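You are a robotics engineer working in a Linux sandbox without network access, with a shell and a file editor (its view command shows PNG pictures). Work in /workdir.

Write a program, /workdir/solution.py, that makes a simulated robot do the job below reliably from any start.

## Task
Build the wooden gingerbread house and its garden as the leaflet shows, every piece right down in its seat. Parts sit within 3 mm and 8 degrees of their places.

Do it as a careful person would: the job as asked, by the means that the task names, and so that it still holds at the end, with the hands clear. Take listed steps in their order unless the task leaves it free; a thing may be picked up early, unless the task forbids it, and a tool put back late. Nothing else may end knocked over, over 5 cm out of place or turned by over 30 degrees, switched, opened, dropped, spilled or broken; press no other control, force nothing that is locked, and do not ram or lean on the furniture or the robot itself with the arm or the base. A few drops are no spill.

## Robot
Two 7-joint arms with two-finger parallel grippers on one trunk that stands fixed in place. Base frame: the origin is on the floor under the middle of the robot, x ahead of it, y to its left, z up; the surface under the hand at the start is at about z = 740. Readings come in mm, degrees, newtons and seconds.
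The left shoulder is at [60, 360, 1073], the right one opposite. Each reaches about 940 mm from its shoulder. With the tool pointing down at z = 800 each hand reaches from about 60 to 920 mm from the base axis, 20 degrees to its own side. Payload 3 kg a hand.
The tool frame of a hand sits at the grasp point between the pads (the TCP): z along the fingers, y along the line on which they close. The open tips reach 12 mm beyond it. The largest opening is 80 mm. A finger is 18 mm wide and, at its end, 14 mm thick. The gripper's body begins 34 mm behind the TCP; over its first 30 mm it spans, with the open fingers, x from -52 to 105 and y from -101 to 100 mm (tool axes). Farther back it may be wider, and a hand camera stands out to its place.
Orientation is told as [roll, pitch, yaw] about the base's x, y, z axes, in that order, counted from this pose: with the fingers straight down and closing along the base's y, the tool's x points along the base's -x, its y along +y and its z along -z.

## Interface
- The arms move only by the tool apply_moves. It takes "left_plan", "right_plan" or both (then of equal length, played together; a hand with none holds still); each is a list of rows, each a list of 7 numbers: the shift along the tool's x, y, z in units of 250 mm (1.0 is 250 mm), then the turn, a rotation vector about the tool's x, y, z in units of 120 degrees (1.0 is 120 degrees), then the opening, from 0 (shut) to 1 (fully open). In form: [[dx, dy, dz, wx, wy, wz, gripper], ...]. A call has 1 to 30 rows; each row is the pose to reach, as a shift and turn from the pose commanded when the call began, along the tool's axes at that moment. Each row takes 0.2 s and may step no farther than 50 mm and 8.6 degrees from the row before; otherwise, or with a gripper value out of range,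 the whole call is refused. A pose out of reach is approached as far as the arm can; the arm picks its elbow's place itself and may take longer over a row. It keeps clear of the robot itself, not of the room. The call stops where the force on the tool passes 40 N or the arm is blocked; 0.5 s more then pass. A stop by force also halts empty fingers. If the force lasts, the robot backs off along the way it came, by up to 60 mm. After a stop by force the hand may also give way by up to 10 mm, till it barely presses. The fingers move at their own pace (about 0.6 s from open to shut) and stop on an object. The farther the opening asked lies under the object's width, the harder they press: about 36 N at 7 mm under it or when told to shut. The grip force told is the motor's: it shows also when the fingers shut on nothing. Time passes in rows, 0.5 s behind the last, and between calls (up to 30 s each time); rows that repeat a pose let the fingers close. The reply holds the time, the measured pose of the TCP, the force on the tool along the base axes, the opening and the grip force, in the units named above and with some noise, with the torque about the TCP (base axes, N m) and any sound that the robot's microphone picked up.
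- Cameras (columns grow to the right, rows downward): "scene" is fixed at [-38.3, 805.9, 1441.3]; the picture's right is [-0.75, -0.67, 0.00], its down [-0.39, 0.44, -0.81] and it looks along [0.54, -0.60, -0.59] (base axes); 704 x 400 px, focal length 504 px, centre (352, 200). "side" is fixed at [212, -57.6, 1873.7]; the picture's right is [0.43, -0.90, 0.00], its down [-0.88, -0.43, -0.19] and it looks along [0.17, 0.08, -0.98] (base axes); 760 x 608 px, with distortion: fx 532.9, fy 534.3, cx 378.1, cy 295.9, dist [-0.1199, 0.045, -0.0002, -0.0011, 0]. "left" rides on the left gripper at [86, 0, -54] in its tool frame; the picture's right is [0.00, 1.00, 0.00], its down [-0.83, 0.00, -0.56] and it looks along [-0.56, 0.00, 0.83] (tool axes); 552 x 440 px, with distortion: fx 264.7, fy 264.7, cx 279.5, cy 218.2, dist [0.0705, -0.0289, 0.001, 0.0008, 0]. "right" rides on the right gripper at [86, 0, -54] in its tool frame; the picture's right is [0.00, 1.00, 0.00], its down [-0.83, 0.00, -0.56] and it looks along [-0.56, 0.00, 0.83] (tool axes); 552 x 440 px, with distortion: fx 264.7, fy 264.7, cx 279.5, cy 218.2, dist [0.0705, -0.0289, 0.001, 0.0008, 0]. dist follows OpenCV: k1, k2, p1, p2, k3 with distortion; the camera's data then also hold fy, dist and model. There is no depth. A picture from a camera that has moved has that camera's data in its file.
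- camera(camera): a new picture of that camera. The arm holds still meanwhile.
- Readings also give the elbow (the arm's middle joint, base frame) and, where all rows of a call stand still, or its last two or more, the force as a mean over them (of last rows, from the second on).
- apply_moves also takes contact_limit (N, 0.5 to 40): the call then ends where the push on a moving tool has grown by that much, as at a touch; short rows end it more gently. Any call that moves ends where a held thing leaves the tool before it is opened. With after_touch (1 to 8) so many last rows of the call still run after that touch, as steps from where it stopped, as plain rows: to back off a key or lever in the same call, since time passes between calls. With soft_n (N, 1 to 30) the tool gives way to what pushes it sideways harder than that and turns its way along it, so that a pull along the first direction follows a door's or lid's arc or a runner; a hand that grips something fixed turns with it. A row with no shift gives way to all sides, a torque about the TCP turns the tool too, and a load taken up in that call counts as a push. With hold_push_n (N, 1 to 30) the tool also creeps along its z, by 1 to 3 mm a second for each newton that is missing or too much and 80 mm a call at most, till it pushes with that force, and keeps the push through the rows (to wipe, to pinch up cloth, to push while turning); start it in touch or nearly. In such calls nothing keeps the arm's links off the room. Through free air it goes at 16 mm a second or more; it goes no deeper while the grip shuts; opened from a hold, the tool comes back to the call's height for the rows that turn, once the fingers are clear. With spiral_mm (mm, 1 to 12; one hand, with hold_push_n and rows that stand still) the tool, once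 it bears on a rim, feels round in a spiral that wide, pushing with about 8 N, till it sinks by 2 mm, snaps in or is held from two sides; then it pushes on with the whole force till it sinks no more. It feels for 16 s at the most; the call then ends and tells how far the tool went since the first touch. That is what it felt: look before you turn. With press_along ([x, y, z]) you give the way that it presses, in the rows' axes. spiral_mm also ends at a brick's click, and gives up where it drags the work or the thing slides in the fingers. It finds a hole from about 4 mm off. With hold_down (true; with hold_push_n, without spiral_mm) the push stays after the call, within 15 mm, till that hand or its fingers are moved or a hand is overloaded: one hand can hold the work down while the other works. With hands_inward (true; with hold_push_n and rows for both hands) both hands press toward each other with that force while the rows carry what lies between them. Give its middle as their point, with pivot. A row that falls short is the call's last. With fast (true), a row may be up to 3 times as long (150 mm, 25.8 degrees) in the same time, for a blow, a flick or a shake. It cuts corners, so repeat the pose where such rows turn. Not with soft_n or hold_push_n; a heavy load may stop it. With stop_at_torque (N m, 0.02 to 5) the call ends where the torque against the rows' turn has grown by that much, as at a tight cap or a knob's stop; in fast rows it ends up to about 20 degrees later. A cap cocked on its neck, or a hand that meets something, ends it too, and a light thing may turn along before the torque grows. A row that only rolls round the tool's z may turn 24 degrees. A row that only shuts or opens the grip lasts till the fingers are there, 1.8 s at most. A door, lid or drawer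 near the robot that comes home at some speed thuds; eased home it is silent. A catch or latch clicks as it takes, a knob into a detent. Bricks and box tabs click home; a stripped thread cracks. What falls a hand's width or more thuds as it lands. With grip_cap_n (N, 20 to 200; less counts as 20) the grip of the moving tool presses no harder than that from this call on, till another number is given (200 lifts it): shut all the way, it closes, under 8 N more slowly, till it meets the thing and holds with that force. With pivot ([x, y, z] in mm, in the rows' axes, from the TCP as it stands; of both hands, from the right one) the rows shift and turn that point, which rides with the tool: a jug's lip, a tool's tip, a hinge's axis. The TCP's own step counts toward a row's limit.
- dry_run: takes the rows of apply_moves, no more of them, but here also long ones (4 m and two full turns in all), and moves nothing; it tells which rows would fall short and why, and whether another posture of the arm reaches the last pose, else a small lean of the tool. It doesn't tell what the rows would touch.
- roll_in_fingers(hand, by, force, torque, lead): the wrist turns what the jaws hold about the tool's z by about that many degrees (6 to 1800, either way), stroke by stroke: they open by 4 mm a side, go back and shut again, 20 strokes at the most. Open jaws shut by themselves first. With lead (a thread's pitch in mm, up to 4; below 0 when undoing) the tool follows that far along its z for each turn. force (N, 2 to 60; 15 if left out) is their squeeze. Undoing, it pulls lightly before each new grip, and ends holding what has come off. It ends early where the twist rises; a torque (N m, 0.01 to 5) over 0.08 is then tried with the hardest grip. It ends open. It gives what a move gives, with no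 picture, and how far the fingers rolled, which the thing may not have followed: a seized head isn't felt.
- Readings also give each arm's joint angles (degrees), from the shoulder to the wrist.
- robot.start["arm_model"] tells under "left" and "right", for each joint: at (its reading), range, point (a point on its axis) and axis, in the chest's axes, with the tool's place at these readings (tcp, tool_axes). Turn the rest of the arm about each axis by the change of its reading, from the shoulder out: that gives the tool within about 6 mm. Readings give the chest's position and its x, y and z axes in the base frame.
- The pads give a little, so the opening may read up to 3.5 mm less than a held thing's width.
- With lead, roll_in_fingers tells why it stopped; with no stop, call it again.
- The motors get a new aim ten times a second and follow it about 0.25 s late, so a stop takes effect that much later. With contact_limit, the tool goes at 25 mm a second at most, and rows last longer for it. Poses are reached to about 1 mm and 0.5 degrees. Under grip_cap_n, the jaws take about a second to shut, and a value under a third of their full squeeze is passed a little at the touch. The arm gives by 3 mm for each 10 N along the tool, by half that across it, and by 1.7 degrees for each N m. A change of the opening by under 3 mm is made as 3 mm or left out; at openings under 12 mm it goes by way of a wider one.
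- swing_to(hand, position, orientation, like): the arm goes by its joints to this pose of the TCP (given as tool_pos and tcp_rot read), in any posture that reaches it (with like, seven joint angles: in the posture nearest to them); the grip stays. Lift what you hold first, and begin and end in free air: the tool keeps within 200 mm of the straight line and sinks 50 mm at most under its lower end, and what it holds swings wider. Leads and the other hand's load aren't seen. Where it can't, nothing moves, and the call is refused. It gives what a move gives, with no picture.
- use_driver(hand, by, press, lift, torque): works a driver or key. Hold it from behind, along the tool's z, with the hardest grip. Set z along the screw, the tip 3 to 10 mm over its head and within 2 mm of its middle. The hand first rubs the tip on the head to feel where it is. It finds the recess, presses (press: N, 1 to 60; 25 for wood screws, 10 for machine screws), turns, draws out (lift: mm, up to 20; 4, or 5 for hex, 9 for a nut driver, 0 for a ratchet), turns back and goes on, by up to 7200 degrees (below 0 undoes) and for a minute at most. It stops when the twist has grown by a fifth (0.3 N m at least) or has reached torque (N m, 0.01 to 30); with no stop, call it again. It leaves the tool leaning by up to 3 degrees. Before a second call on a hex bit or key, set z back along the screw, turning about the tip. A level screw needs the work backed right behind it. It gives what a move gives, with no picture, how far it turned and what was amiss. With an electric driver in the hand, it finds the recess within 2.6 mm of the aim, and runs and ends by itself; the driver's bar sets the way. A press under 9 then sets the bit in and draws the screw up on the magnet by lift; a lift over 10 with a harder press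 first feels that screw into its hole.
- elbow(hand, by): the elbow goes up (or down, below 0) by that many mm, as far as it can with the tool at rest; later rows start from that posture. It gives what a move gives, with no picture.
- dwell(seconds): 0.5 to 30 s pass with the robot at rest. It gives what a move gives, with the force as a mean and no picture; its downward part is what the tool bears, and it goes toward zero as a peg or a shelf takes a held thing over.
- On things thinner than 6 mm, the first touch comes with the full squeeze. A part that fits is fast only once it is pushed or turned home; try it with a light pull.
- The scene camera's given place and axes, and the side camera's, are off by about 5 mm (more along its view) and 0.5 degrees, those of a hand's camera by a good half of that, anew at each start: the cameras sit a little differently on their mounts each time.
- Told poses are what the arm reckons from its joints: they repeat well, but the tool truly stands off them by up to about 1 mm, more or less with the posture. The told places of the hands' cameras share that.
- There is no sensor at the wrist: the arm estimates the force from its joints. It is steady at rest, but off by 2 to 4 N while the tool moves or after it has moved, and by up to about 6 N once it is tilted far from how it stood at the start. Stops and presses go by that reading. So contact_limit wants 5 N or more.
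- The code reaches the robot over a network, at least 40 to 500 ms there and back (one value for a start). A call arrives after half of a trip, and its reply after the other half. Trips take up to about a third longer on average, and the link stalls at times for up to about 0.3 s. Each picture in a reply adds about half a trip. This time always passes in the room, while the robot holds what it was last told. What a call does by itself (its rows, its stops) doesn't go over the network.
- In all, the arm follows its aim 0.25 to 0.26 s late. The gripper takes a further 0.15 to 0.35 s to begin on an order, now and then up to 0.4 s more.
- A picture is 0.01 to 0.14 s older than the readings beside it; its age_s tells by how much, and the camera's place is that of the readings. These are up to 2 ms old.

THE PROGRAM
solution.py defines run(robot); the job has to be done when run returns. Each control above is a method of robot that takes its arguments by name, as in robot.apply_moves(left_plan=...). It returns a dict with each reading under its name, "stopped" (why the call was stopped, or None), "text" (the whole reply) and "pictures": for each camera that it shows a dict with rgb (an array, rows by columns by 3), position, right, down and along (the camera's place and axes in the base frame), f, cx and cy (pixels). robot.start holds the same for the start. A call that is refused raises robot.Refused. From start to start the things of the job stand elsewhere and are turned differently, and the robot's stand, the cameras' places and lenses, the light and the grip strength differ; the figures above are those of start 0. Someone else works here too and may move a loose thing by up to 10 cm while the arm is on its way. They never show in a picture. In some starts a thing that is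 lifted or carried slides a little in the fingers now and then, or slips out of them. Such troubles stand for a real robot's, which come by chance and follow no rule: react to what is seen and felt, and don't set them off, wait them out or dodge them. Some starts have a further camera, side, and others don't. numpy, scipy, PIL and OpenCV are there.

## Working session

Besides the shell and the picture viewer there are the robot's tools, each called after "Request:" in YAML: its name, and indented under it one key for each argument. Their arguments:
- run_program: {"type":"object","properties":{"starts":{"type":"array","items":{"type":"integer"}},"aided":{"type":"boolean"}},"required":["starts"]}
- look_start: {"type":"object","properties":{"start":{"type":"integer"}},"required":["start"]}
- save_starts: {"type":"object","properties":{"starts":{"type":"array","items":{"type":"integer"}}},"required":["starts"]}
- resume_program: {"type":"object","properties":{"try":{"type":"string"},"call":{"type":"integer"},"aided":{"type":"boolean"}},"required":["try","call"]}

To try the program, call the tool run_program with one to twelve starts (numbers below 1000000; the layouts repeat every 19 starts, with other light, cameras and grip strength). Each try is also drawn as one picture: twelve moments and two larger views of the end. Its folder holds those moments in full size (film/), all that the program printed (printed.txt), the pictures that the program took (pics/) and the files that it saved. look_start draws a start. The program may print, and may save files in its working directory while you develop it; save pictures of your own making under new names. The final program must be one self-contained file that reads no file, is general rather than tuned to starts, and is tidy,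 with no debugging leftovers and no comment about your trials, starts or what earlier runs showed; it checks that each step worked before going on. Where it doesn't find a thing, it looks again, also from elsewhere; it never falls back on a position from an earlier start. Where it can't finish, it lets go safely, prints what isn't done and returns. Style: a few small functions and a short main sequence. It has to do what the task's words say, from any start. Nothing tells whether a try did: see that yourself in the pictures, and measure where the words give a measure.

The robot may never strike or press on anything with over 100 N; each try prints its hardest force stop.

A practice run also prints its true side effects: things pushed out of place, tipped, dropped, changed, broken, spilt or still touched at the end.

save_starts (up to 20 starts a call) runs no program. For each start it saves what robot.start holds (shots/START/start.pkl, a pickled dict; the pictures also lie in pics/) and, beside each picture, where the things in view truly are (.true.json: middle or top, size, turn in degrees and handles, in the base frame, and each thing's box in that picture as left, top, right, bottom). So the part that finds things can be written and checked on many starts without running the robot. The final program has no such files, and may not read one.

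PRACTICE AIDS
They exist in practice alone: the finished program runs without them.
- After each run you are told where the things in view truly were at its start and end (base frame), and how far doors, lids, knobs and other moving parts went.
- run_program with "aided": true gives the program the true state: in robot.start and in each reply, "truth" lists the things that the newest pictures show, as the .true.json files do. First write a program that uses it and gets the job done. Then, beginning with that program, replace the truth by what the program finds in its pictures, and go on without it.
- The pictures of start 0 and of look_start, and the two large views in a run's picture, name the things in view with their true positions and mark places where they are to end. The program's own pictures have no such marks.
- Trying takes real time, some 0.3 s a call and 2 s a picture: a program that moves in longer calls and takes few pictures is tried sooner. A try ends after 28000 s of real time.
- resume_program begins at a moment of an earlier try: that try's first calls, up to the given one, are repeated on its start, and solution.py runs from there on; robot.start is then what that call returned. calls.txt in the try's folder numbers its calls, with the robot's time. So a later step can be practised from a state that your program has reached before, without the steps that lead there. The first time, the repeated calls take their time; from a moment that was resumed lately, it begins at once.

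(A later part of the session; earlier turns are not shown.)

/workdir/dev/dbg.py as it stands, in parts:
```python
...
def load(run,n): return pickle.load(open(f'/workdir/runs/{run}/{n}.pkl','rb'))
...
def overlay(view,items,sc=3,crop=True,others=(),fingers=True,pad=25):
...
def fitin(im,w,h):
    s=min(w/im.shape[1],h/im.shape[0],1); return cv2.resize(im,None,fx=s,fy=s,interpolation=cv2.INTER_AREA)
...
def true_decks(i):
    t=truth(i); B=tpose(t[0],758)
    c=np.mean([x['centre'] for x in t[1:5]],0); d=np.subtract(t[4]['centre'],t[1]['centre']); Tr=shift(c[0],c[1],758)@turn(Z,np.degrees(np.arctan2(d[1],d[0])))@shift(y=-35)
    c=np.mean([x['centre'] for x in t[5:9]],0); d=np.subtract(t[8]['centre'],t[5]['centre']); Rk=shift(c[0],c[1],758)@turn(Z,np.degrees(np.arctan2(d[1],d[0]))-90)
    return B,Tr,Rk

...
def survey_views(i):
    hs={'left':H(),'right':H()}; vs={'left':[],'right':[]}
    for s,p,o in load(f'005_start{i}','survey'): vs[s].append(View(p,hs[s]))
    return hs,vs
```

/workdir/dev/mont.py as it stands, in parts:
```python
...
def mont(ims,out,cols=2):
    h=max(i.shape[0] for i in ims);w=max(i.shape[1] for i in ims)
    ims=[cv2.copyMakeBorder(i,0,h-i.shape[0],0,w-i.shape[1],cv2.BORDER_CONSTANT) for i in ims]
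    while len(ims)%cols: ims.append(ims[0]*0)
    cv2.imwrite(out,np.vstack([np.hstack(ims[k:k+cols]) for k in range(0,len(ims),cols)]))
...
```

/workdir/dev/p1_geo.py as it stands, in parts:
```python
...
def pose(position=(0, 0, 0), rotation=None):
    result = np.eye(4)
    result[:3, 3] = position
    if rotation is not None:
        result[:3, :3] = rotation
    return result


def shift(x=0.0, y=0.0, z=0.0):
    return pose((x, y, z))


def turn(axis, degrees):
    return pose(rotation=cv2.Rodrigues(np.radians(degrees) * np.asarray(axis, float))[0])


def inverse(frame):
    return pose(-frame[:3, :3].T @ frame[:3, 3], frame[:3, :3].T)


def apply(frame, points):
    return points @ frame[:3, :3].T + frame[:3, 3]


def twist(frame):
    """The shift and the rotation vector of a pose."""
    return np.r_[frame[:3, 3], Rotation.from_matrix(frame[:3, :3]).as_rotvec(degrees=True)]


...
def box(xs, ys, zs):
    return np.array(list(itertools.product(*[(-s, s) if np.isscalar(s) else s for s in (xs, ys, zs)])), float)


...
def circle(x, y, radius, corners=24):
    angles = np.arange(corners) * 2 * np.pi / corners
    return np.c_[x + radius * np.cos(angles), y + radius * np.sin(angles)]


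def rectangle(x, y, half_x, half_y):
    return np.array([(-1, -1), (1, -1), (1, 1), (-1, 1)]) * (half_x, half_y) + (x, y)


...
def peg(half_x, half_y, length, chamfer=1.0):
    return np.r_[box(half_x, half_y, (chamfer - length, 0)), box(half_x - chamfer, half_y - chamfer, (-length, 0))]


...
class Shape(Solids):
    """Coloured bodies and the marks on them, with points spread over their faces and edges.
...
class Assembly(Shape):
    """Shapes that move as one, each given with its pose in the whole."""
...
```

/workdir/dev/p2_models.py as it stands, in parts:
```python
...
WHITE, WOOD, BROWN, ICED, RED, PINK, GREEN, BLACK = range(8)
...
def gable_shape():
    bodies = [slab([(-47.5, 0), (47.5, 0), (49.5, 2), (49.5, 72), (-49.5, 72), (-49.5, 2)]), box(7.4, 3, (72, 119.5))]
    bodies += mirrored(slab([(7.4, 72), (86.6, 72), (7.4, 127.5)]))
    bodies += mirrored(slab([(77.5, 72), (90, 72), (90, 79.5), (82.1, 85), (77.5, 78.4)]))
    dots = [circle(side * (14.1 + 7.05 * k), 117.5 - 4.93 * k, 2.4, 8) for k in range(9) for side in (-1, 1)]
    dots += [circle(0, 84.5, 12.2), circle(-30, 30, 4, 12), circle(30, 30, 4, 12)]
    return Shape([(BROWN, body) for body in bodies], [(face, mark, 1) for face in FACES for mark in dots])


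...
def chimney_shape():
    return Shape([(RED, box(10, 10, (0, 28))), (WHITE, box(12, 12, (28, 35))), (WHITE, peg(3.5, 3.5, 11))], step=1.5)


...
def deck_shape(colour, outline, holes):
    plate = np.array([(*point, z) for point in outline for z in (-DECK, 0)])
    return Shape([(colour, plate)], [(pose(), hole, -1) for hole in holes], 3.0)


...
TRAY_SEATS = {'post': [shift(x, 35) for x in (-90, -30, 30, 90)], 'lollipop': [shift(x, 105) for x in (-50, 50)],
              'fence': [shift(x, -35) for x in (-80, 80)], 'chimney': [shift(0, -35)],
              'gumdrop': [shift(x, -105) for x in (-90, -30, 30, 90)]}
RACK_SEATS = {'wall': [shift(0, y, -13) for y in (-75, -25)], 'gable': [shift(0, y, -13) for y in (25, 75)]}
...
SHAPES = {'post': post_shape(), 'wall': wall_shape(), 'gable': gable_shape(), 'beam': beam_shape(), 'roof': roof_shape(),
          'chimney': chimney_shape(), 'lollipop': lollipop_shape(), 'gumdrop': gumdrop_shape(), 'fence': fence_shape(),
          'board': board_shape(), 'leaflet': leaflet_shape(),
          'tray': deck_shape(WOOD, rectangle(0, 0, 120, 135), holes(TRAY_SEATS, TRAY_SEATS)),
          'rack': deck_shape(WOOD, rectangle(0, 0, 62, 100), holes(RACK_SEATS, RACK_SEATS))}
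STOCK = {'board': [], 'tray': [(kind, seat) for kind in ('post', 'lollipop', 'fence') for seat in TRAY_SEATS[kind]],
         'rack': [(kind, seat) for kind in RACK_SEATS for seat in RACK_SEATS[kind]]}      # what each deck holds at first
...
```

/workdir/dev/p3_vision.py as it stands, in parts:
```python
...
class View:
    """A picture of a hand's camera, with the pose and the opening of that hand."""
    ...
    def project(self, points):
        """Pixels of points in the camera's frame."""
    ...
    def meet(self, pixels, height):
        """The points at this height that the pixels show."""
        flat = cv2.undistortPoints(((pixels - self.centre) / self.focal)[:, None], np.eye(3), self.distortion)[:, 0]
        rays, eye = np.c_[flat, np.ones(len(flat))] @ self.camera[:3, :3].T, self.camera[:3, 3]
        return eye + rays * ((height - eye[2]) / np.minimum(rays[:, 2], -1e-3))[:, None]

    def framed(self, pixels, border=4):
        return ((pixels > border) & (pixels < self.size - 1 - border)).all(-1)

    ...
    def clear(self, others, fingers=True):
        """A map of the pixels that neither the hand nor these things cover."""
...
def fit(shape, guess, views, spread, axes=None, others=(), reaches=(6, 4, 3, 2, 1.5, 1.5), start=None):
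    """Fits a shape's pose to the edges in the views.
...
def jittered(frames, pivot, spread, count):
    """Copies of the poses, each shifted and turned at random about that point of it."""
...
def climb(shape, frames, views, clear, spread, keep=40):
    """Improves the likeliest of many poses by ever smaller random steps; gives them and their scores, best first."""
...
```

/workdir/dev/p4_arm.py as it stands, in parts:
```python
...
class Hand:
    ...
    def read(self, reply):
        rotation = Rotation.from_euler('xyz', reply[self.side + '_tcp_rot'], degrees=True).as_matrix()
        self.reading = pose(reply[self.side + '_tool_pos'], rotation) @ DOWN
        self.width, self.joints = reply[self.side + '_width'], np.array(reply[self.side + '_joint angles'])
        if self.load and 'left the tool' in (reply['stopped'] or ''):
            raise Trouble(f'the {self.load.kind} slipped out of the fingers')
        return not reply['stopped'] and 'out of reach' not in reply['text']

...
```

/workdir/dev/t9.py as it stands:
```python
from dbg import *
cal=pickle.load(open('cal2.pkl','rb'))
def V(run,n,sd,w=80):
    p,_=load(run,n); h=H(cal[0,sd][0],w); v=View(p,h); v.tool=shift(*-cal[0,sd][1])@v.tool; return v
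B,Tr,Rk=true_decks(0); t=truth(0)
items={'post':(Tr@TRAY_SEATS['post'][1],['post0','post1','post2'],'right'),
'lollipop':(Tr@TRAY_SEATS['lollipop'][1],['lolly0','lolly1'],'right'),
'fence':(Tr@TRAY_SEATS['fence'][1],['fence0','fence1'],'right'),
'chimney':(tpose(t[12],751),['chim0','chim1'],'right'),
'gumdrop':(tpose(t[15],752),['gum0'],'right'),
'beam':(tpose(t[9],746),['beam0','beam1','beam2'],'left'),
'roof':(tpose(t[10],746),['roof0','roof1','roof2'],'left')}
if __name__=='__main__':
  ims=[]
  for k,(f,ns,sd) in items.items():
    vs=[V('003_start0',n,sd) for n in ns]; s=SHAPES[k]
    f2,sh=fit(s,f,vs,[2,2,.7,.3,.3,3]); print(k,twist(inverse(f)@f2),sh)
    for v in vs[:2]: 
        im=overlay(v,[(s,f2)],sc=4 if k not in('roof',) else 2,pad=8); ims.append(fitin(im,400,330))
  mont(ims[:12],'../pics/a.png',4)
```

View /workdir/pics/a.png

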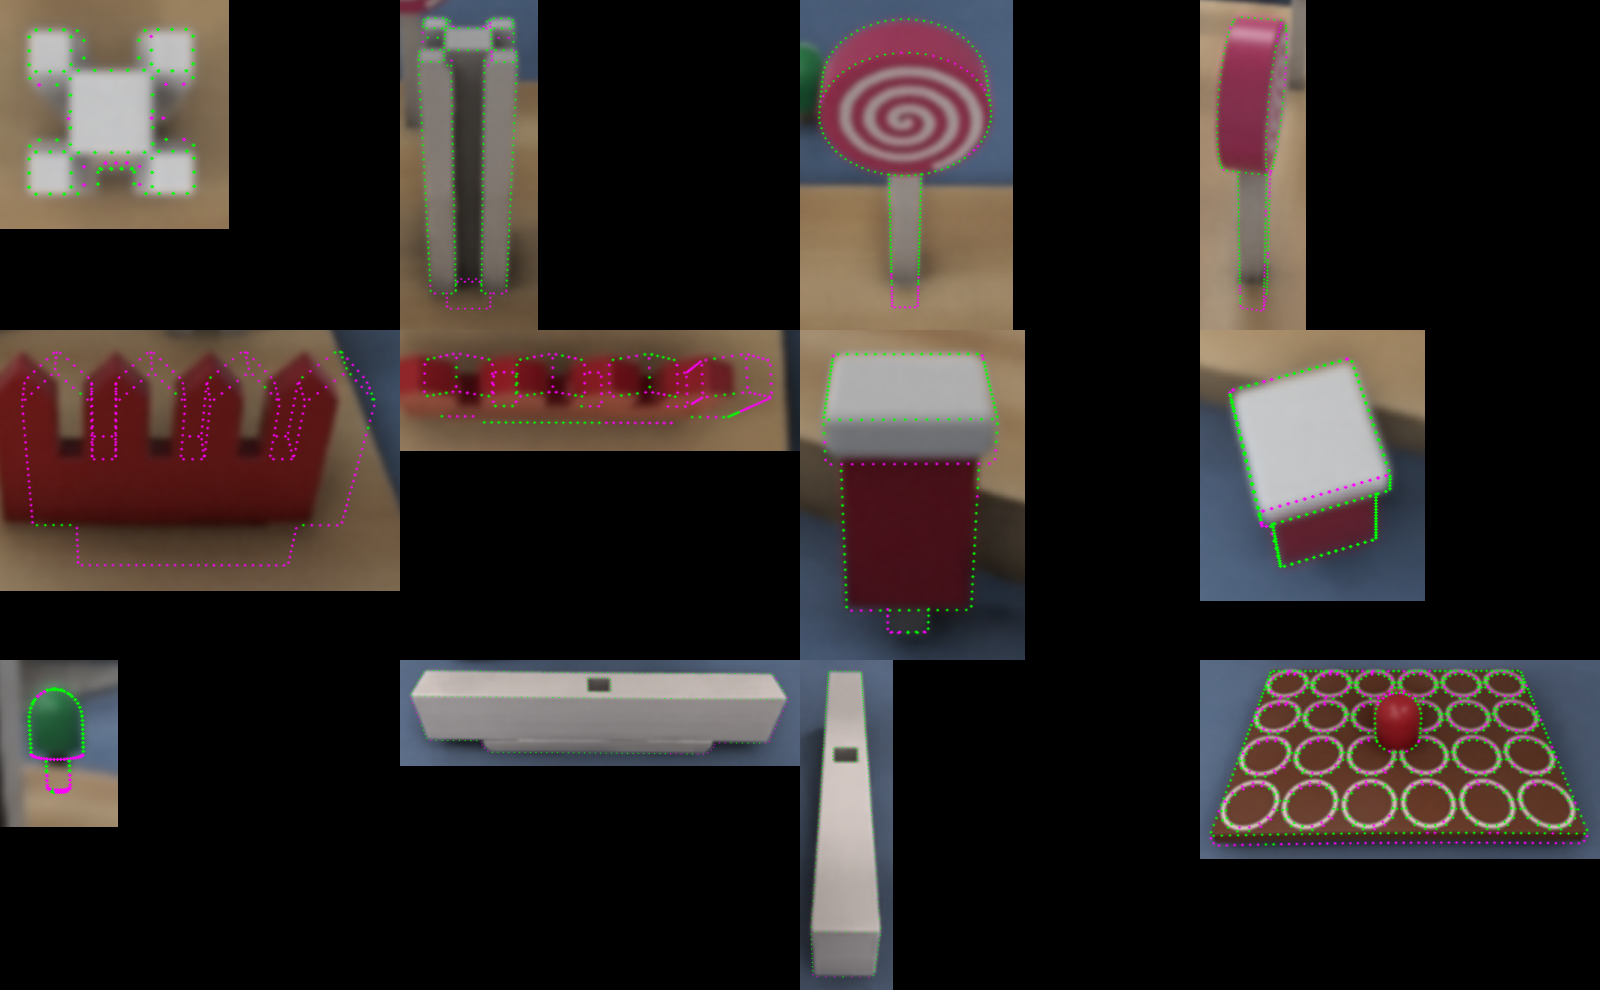

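```bash
cd /workdir/dev; cat > t10.py <<'E'
from t9 import *
spec={'lolly':('lollipop',62,0,1),'fence':('fence',32,0,1),'chim':('chimney',21,0,1),'gum':('gumdrop',13,0,1),'wall':('wall',73,0,-1),'gable':('gable',108,0,-1),'beam':('beam',14,90,-1)}
def side_views(n):
    k,z,yaw,sg=spec[n]; out=[]
    for suffix,hy in(('a',-90*sg),('b',0)):
        v=V('004_start0',n+'_'+suffix,'left' if sg==1 else 'right'); s=SHAPES[k]
        f=shift(520,-60*sg,1000-z)@turn(Z,hy+yaw)
        F,S=climb(s,jittered(f[None],s.middle,[2,2,3,0,0,0],300),[v],[v.clear([])],[1,1,1,.5,.5,.5],5)
        f2,sh=fit(s,F[0],[v],[1,1,1,1,1,1]); out.append((v,f2,sh))
    return k,out
if __name__=='__main__':
  ims=[]
  for n in spec:
    k,out=side_views(n)
    for v,f,sh in out:
        if n in('wall','gable','beam','fence','lolly') and v is out[0 if n!='beam' else 1][0] and n not in('fence',): continue
        ims.append(fitin(overlay(v,[(SHAPES[k],f)],sc=5 if SHAPES[k].radius<50 else 2,pad=8),520 if SHAPES[k].radius>50 else 400,400)); print(n,round(sh,2),end='; ')
  mont(ims,'../pics/a.png',4)
E
python t10.py
```

```text
lolly 0.66; fence 0.89; fence 0.75; chim 0.79; chim 0.73; gum 0.8; gum 0.72; wall 0.83; gable 0.85; beam 0.67; 
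```

View /workdir/pics/a.png

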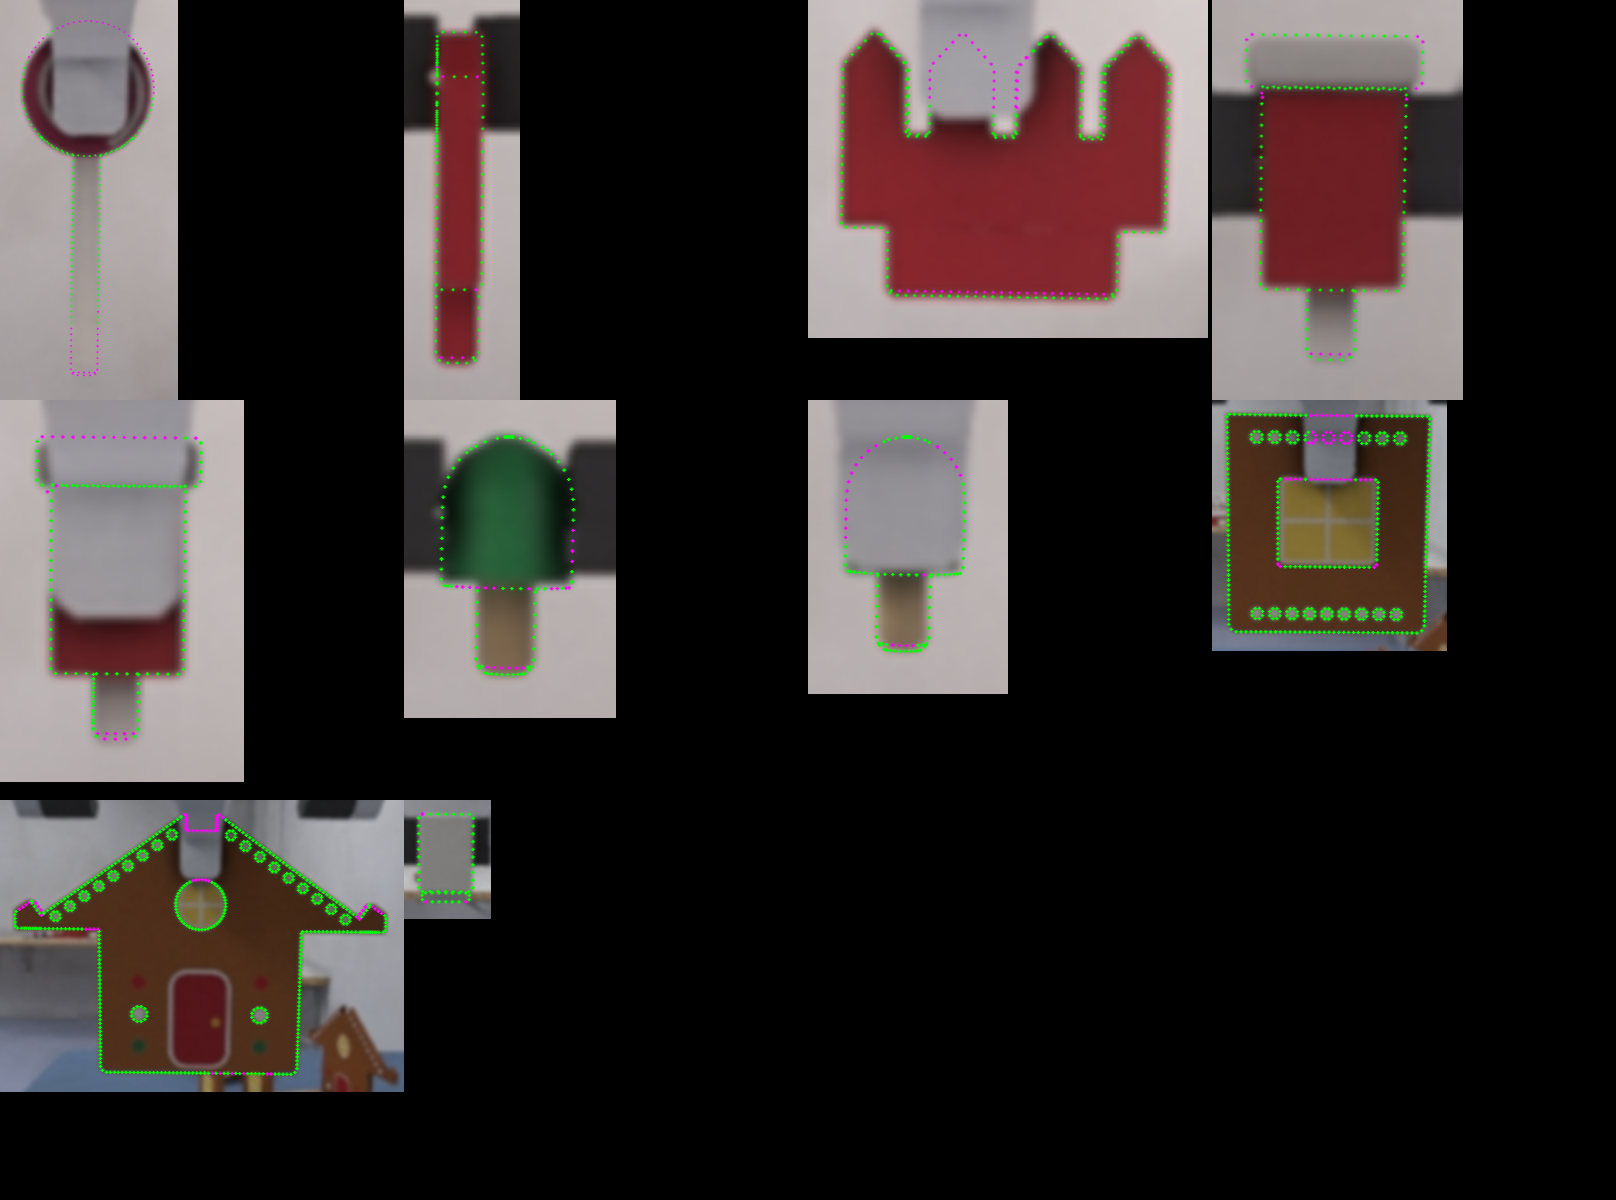

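```bash
cd /workdir/dev; cat > t11.py <<'E'
from t10 import *
def rect(v,f,xs,zs,y=0,sc=16):
    X_,Z_=np.meshgrid(np.arange(xs[0],xs[1],1/sc),np.arange(zs[1],zs[0],-1/sc)); P=np.stack([X_,np.full_like(X_,y),Z_],-1)
    im=cv2.remap(v.image,v.project(apply(inverse(v.camera)@f,P)),None,cv2.INTER_CUBIC); im=(255*np.clip(im/im.max(),0,1)**.7).astype(np.uint8)[:,:,::-1].copy()
    for x in range(int(xs[0]),int(xs[1])):
        for z in range(int(zs[0]),int(zs[1])):
            if x%2==0 and z%2==0: cv2.circle(im,(int((x-xs[0])*sc),int((zs[1]-z)*sc)),2 if x%10==0 and z%10==0 else 1,(0,255,255) if x%10==0 or z%10==0 else (255,255,255),-1)
    return im
k,out=side_views('gable'); v,f,_=out[1]
eye=(inverse(f)@v.camera)[:3,3]; print(eye); y=3*np.sign(eye[1])
ims=[rect(v,f,(68,94),(68,92),y),rect(v,f,(-94,-68),(68,92),y)[:,::-1]]
for n in('gable0','gable1','gable2','gable3','gable4'):
    v=V('003_start0',n,'left')
    for j in(0,1):
        f,sh=fit(SHAPES['gable'],Rk@RACK_SEATS['gable'][j],[v],[2,2,1,1,1,2],others=[(SHAPES['gable'],Rk@RACK_SEATS['gable'][1-j])]); eye=(inverse(f)@v.camera)[:3,3]; print(n,j,eye.round(),round(sh,2))
        if abs(eye[1])>50 and sh>.6 and len(ims)<6:
            if v.framed(v.project(apply(inverse(v.camera)@f,np.array([85,0,80.])))): ims.append(rect(v,f,(68,94),(68,92),3*np.sign(eye[1])))
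            if n=='gable0' or len(ims)==5: ims.append(rect(v,f,(-13,13),(110,134),3*np.sign(eye[1])))
mont(ims[:6],'../pics/a.png',3)
E
python t11.py
```

```text
[  -0.88 -262.88   86.2 ]
gable0 0 [  -4. -146.  209.] 0.75
gable0 1 [  -6. -197.  208.] 0.85
gable1 0 [ -4. -16. 274.] 0.81
gable1 1 [ -4. -65. 275.] 0.79
gable2 0 [-104.  -29.  244.] 0.75
gable2 1 [-106.  -80.  242.] 0.77
gable3 0 [-103.   25.  243.] 0.78
gable3 1 [-102.  -24.  243.] 0.82
gable4 0 [-64. 139. 231.] 0.86
gable4 1 [-64.  87. 231.] 0.83
```

View /workdir/pics/a.png

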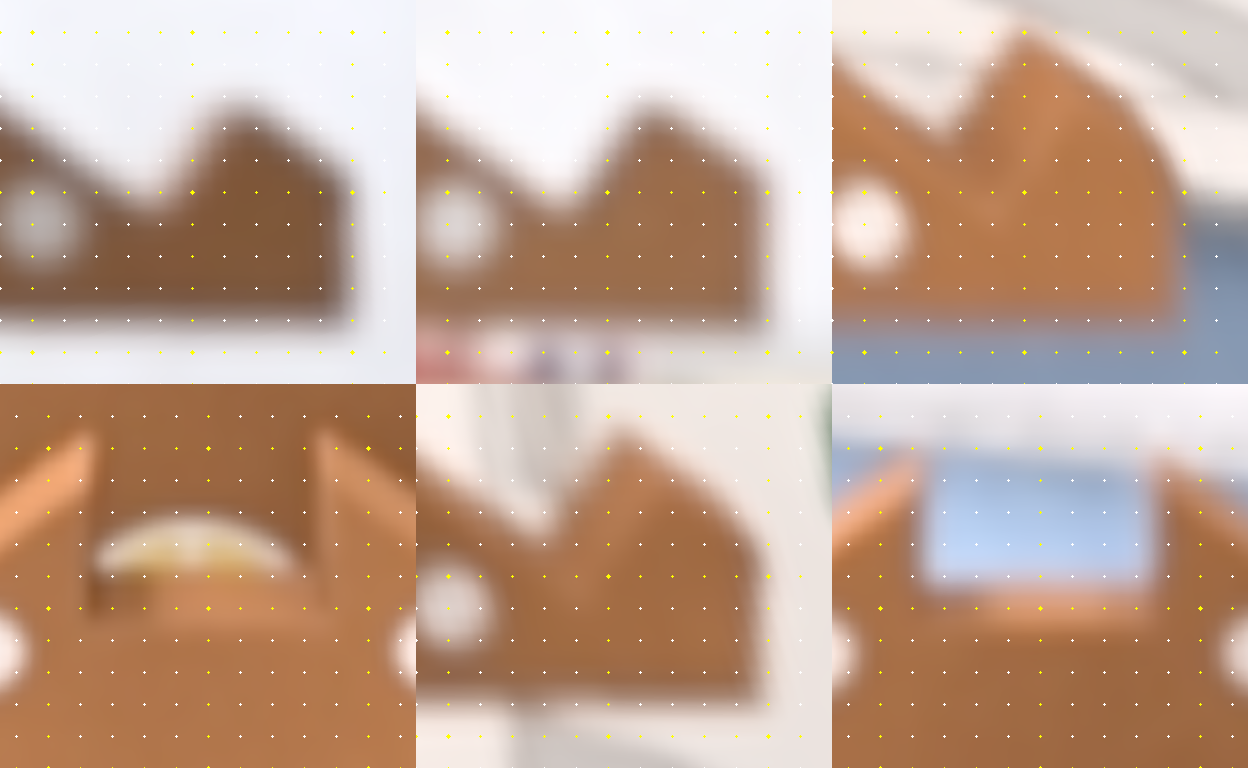

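```bash
cd /workdir/dev; python - <<'E'
s=open('p2_models.py').read()
s=s.replace("[(77.5, 72), (90, 72), (90, 79.5), (82.1, 85), (77.5, 78.4)]","[(77.6, 72), (90, 72), (90, 81.2), (83.1, 86), (77.6, 78.3)]")
s=s.replace("119.5","119.3").replace("139.5","139.3")
s=s.replace("for x in (-80, 80)], 'chimney'","for x in (-75, 75)], 'chimney'")
s=s.replace("""    return Shape([(RED, box(10, 10, (0, 28))), (WHITE, box(12, 12, (28, 35))), (WHITE, peg(3.5, 3.5, 11))], step=1.5)""",
"""    cap = np.array([(*point, z) for x, y in rectangle(0, 0, 10, 10) for radius, z in ((1.2, 28), (2, 29.2), (2, 33.8), (1.2, 35))
                    for point in circle(x, y, radius, 8)])
    return Shape([(RED, box(10, 10, (0, 28))), (WHITE, cap), (WHITE, peg(3.5, 3.5, 11))], step=1.5)""")
open('p2_models.py','w').write(s)
E
cat > t12.py <<'E'
from t7 import *
cal=pickle.load(open('cal2.pkl','rb'))
def views_of(i):
    hs,vs=survey_views(i)
    for s,p,o in load(f'006_start{i}','survey'): vs[s].append(View(p,hs[s]))
    for sd in hs:
        hs[sd].mount=cal[i,sd][0]
        for v in vs[sd]: v.tool=shift(*-cal[i,sd][1])@v.tool
    return vs['left']+vs['right']
if __name__=='__main__':
  L={5:(786,182,-95),8:(851,-4,-91),0:(834,76,-86),16:(764,-100,-91)}
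  for i in L:
    vs=views_of(i); B,Tr,Rk=true_decks(i); out=[]
    for w,a in((215,60),(210,60),(212.5,60),(210,57),(210,63),(215,63),(215,57)):
        s=Shape([(WHITE, apply(turn(X, a), box(w, (0, 297), (-1, 0))))], step=6.0)
        g=shift(*L[i][:2],740)@turn(Z,L[i][2])@shift(y=-74); f,sh=fit(s,g,vs,[5,5,1,2,.1,3],reaches=(10,8,6,4,3,2,1.5,1.5)); out.append((w,a,round(float(sh),2),round(a+np.degrees(np.arcsin(f[2,1])),1)))
    print(i,out)
    if i==5:
        v=[v for v in vs if v.hand is vs[-1].hand][1]; print(apply(inverse(f),v.meet(np.array([[288.,364]]),742)))
    out=[]
    for hx,hy in((62,100),(61,100),(60,100),(60,101),(62,102),(60,98),(63,100)):
        s=Assembly([(deck_shape(WOOD,rectangle(0,0,hx,hy),[]),pose())]+[(SHAPES[k],x) for k,x in STOCK['rack']])
        f,_=fit(s,Rk,vs,[2,2,.3,.1,.1,2]); d=deck_shape(WOOD,rectangle(0,0,hx,hy),[]); out.append((hx,hy,round(float(fit(d,f,vs,[.1]*6,others=[(s,f)])[1]),2)))
    print(out,[twist(inverse(f@x)@fit(SHAPES[k],f@x,vs,[2,2,2,1,1,1],others=[(SHAPES[a],f@b) for a,b in STOCK['rack'] if b is not x]+[(d,f)])[0]).round(1).tolist() for k,x in STOCK['rack']])
    f,sh=fit(SHAPES['tray'],Tr,vs,[2,2,.3,.1,.1,2],others=[(SHAPES[a],Tr@b) for a,b in STOCK['tray']])
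    print(round(sh,2),[twist(inverse(f@x)@fit(SHAPES[k],f@x,vs,[2,2,2,.3,.3,3],others=[(SHAPES[a],f@b) for a,b in STOCK['tray'] if b is not x]+[(SHAPES['tray'],f)])[0])[[0,1,2,5]].round(1).tolist() for k,x in STOCK['tray']])
E
python t12.py
```

```text
5 [(215, 60, 0.81, np.float64(60.0)), (210, 60, 0.95, np.float64(60.0)), (212.5, 60, 0.75, np.float64(60.0)), (210, 57, 0.88, np.float64(57.1)), (210, 63, 0.89, np.float64(62.9)), (215, 63, 0.79, np.float64(63.0)), (215, 57, 0.81, np.float64(56.9))]
[[206.34 190.54  -2.79]]
[(62, 100, 0.8), (61, 100, 0.73), (60, 100, 0.72), (60, 101, 0.7), (62, 102, 0.73), (60, 98, 0.59), (63, 100, 0.8)] [[0.5, 0.0, -0.4, -0.0, -0.0, -0.1], [0.5, -0.1, 0.1, -0.1, -0.2, 0.0], [0.4, 0.4, -0.5, 0.2, -0.1, -0.1], [0.1, 0.5, -0.2, 0.3, 0.0, 0.0]]
0.84 [[-0.1, 0.2, 0.0, -0.3], [-0.4, -0.2, -0.2, -1.4], [0.2, -0.4, -0.7, -1.1], [0.8, -0.5, -0.7, -2.1], [-0.5, 0.0, -0.4, 0.3], [-0.5, -0.4, -0.5, -1.9], [0.0, -0.0, 0.3, -0.4], [0.5, -0.4, -0.5, -0.5]]
8 [(215, 60, 0.73, np.float64(60.0)), (210, 60, 0.72, np.float64(60.0)), (212.5, 60, 0.74, np.float64(60.0)), (210, 57, 0.73, np.float64(57.0)), (210, 63, 0.79, np.float64(62.9)), (215, 63, 0.74, np.float64(63.0)), (215, 57, 0.74, np.float64(57.0))]
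[(62, 100, 0.77), (61, 100, 0.73), (60, 100, 0.7), (60, 101, 0.68), (62, 102, 0.68), (60, 98, 0.67), (63, 100, 0.78)] [[0.1, 0.2, -0.4, 0.1, -0.2, -0.0], [-0.2, 0.8, -0.7, 0.3, -0.1, 0.2], [0.1, 0.7, -0.3, 0.4, 0.2, 0.3], [0.8, -0.5, -0.2, -0.2, -0.3, -0.3]]
0.74 [[0.1, 0.4, -0.3, 0.5], [-0.2, 0.3, 0.0, 0.4], [-0.1, 1.4, 0.0, -0.8], [-0.5, 0.9, -0.2, -1.6], [0.2, 0.8, -1.3, -0.7], [-0.5, 1.1, -0.1, -1.7], [0.1, 0.5, -0.0, 0.2], [0.3, 0.9, -0.4, -1.2]]
0 [(215, 60, 0.65, np.float64(60.1)), (210, 60, 0.84, np.float64(60.0)), (212.5, 60, 0.68, np.float64(60.1)), (210, 57, 0.71, np.float64(57.0)), (210, 63, 0.7, np.float64(63.0)), (215, 63, 0.66, np.float64(62.9)), (215, 57, 0.63, np.float64(57.1))]
[(62, 100, 0.77), (61, 100, 0.69), (60, 100, 0.63), (60, 101, 0.58), (62, 102, 0.7), (60, 98, 0.63), (63, 100, 0.78)] [[0.8, -0.0, 0.1, 0.1, -0.2, 0.1], [0.3, 0.2, -0.8, 0.0, -0.4, -0.2], [-0.4, 0.2, -0.8, -0.0, 0.1, -0.1], [-0.6, 0.9, -1.1, 0.3, 0.3, 0.1]]
0.63 [[-0.4, 0.8, -0.1, -0.5], [-0.6, 0.0, 0.1, 0.3], [-0.7, 0.1, -0.9, 0.7], [-0.7, -0.0, -0.5, 0.1], [-0.4, 0.5, 0.0, -0.4], [-0.6, 0.4, -1.0, 0.0], [-0.1, 0.0, -0.1, 0.1], [-0.5, -0.2, -0.8, 0.0]]
16 [(215, 60, 0.82, np.float64(60.0)), (210, 60, 0.93, np.float64(60.0)), (212.5, 60, 0.84, np.float64(59.9)), (210, 57, 0.79, np.float64(57.0)), (210, 63, 0.89, np.float64(62.8)), (215, 63, 0.83, np.float64(62.9)), (215, 57, 0.81, np.float64(57.0))]
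[(62, 100, 0.79), (61, 100, 0.71), (60, 100, 0.57), (60, 101, 0.59), (62, 102, 0.69), (60, 98, 0.54), (63, 100, 0.77)] [[0.8, -0.2, -0.3, -0.3, 0.1, -0.2], [0.6, 0.2, -0.4, 0.1, -0.2, -0.2], [0.4, -0.2, -0.7, -0.1, -0.2, -0.1], [0.2, -0.4, -0.7, -0.3, -0.0, 0.0]]
0.74 [[0.0, 0.1, 0.0, -0.9], [0.1, 0.1, -0.2, -0.9], [-0.2, -0.2, -0.7, -1.2], [-0.4, -0.5, -0.7, -0.4], [-0.3, -0.4, -0.6, 0.6], [-0.2, -0.1, -0.7, -0.8], [0.3, -0.2, 0.2, -0.4], [0.0, -0.3, -1.2, 0.0]]
```

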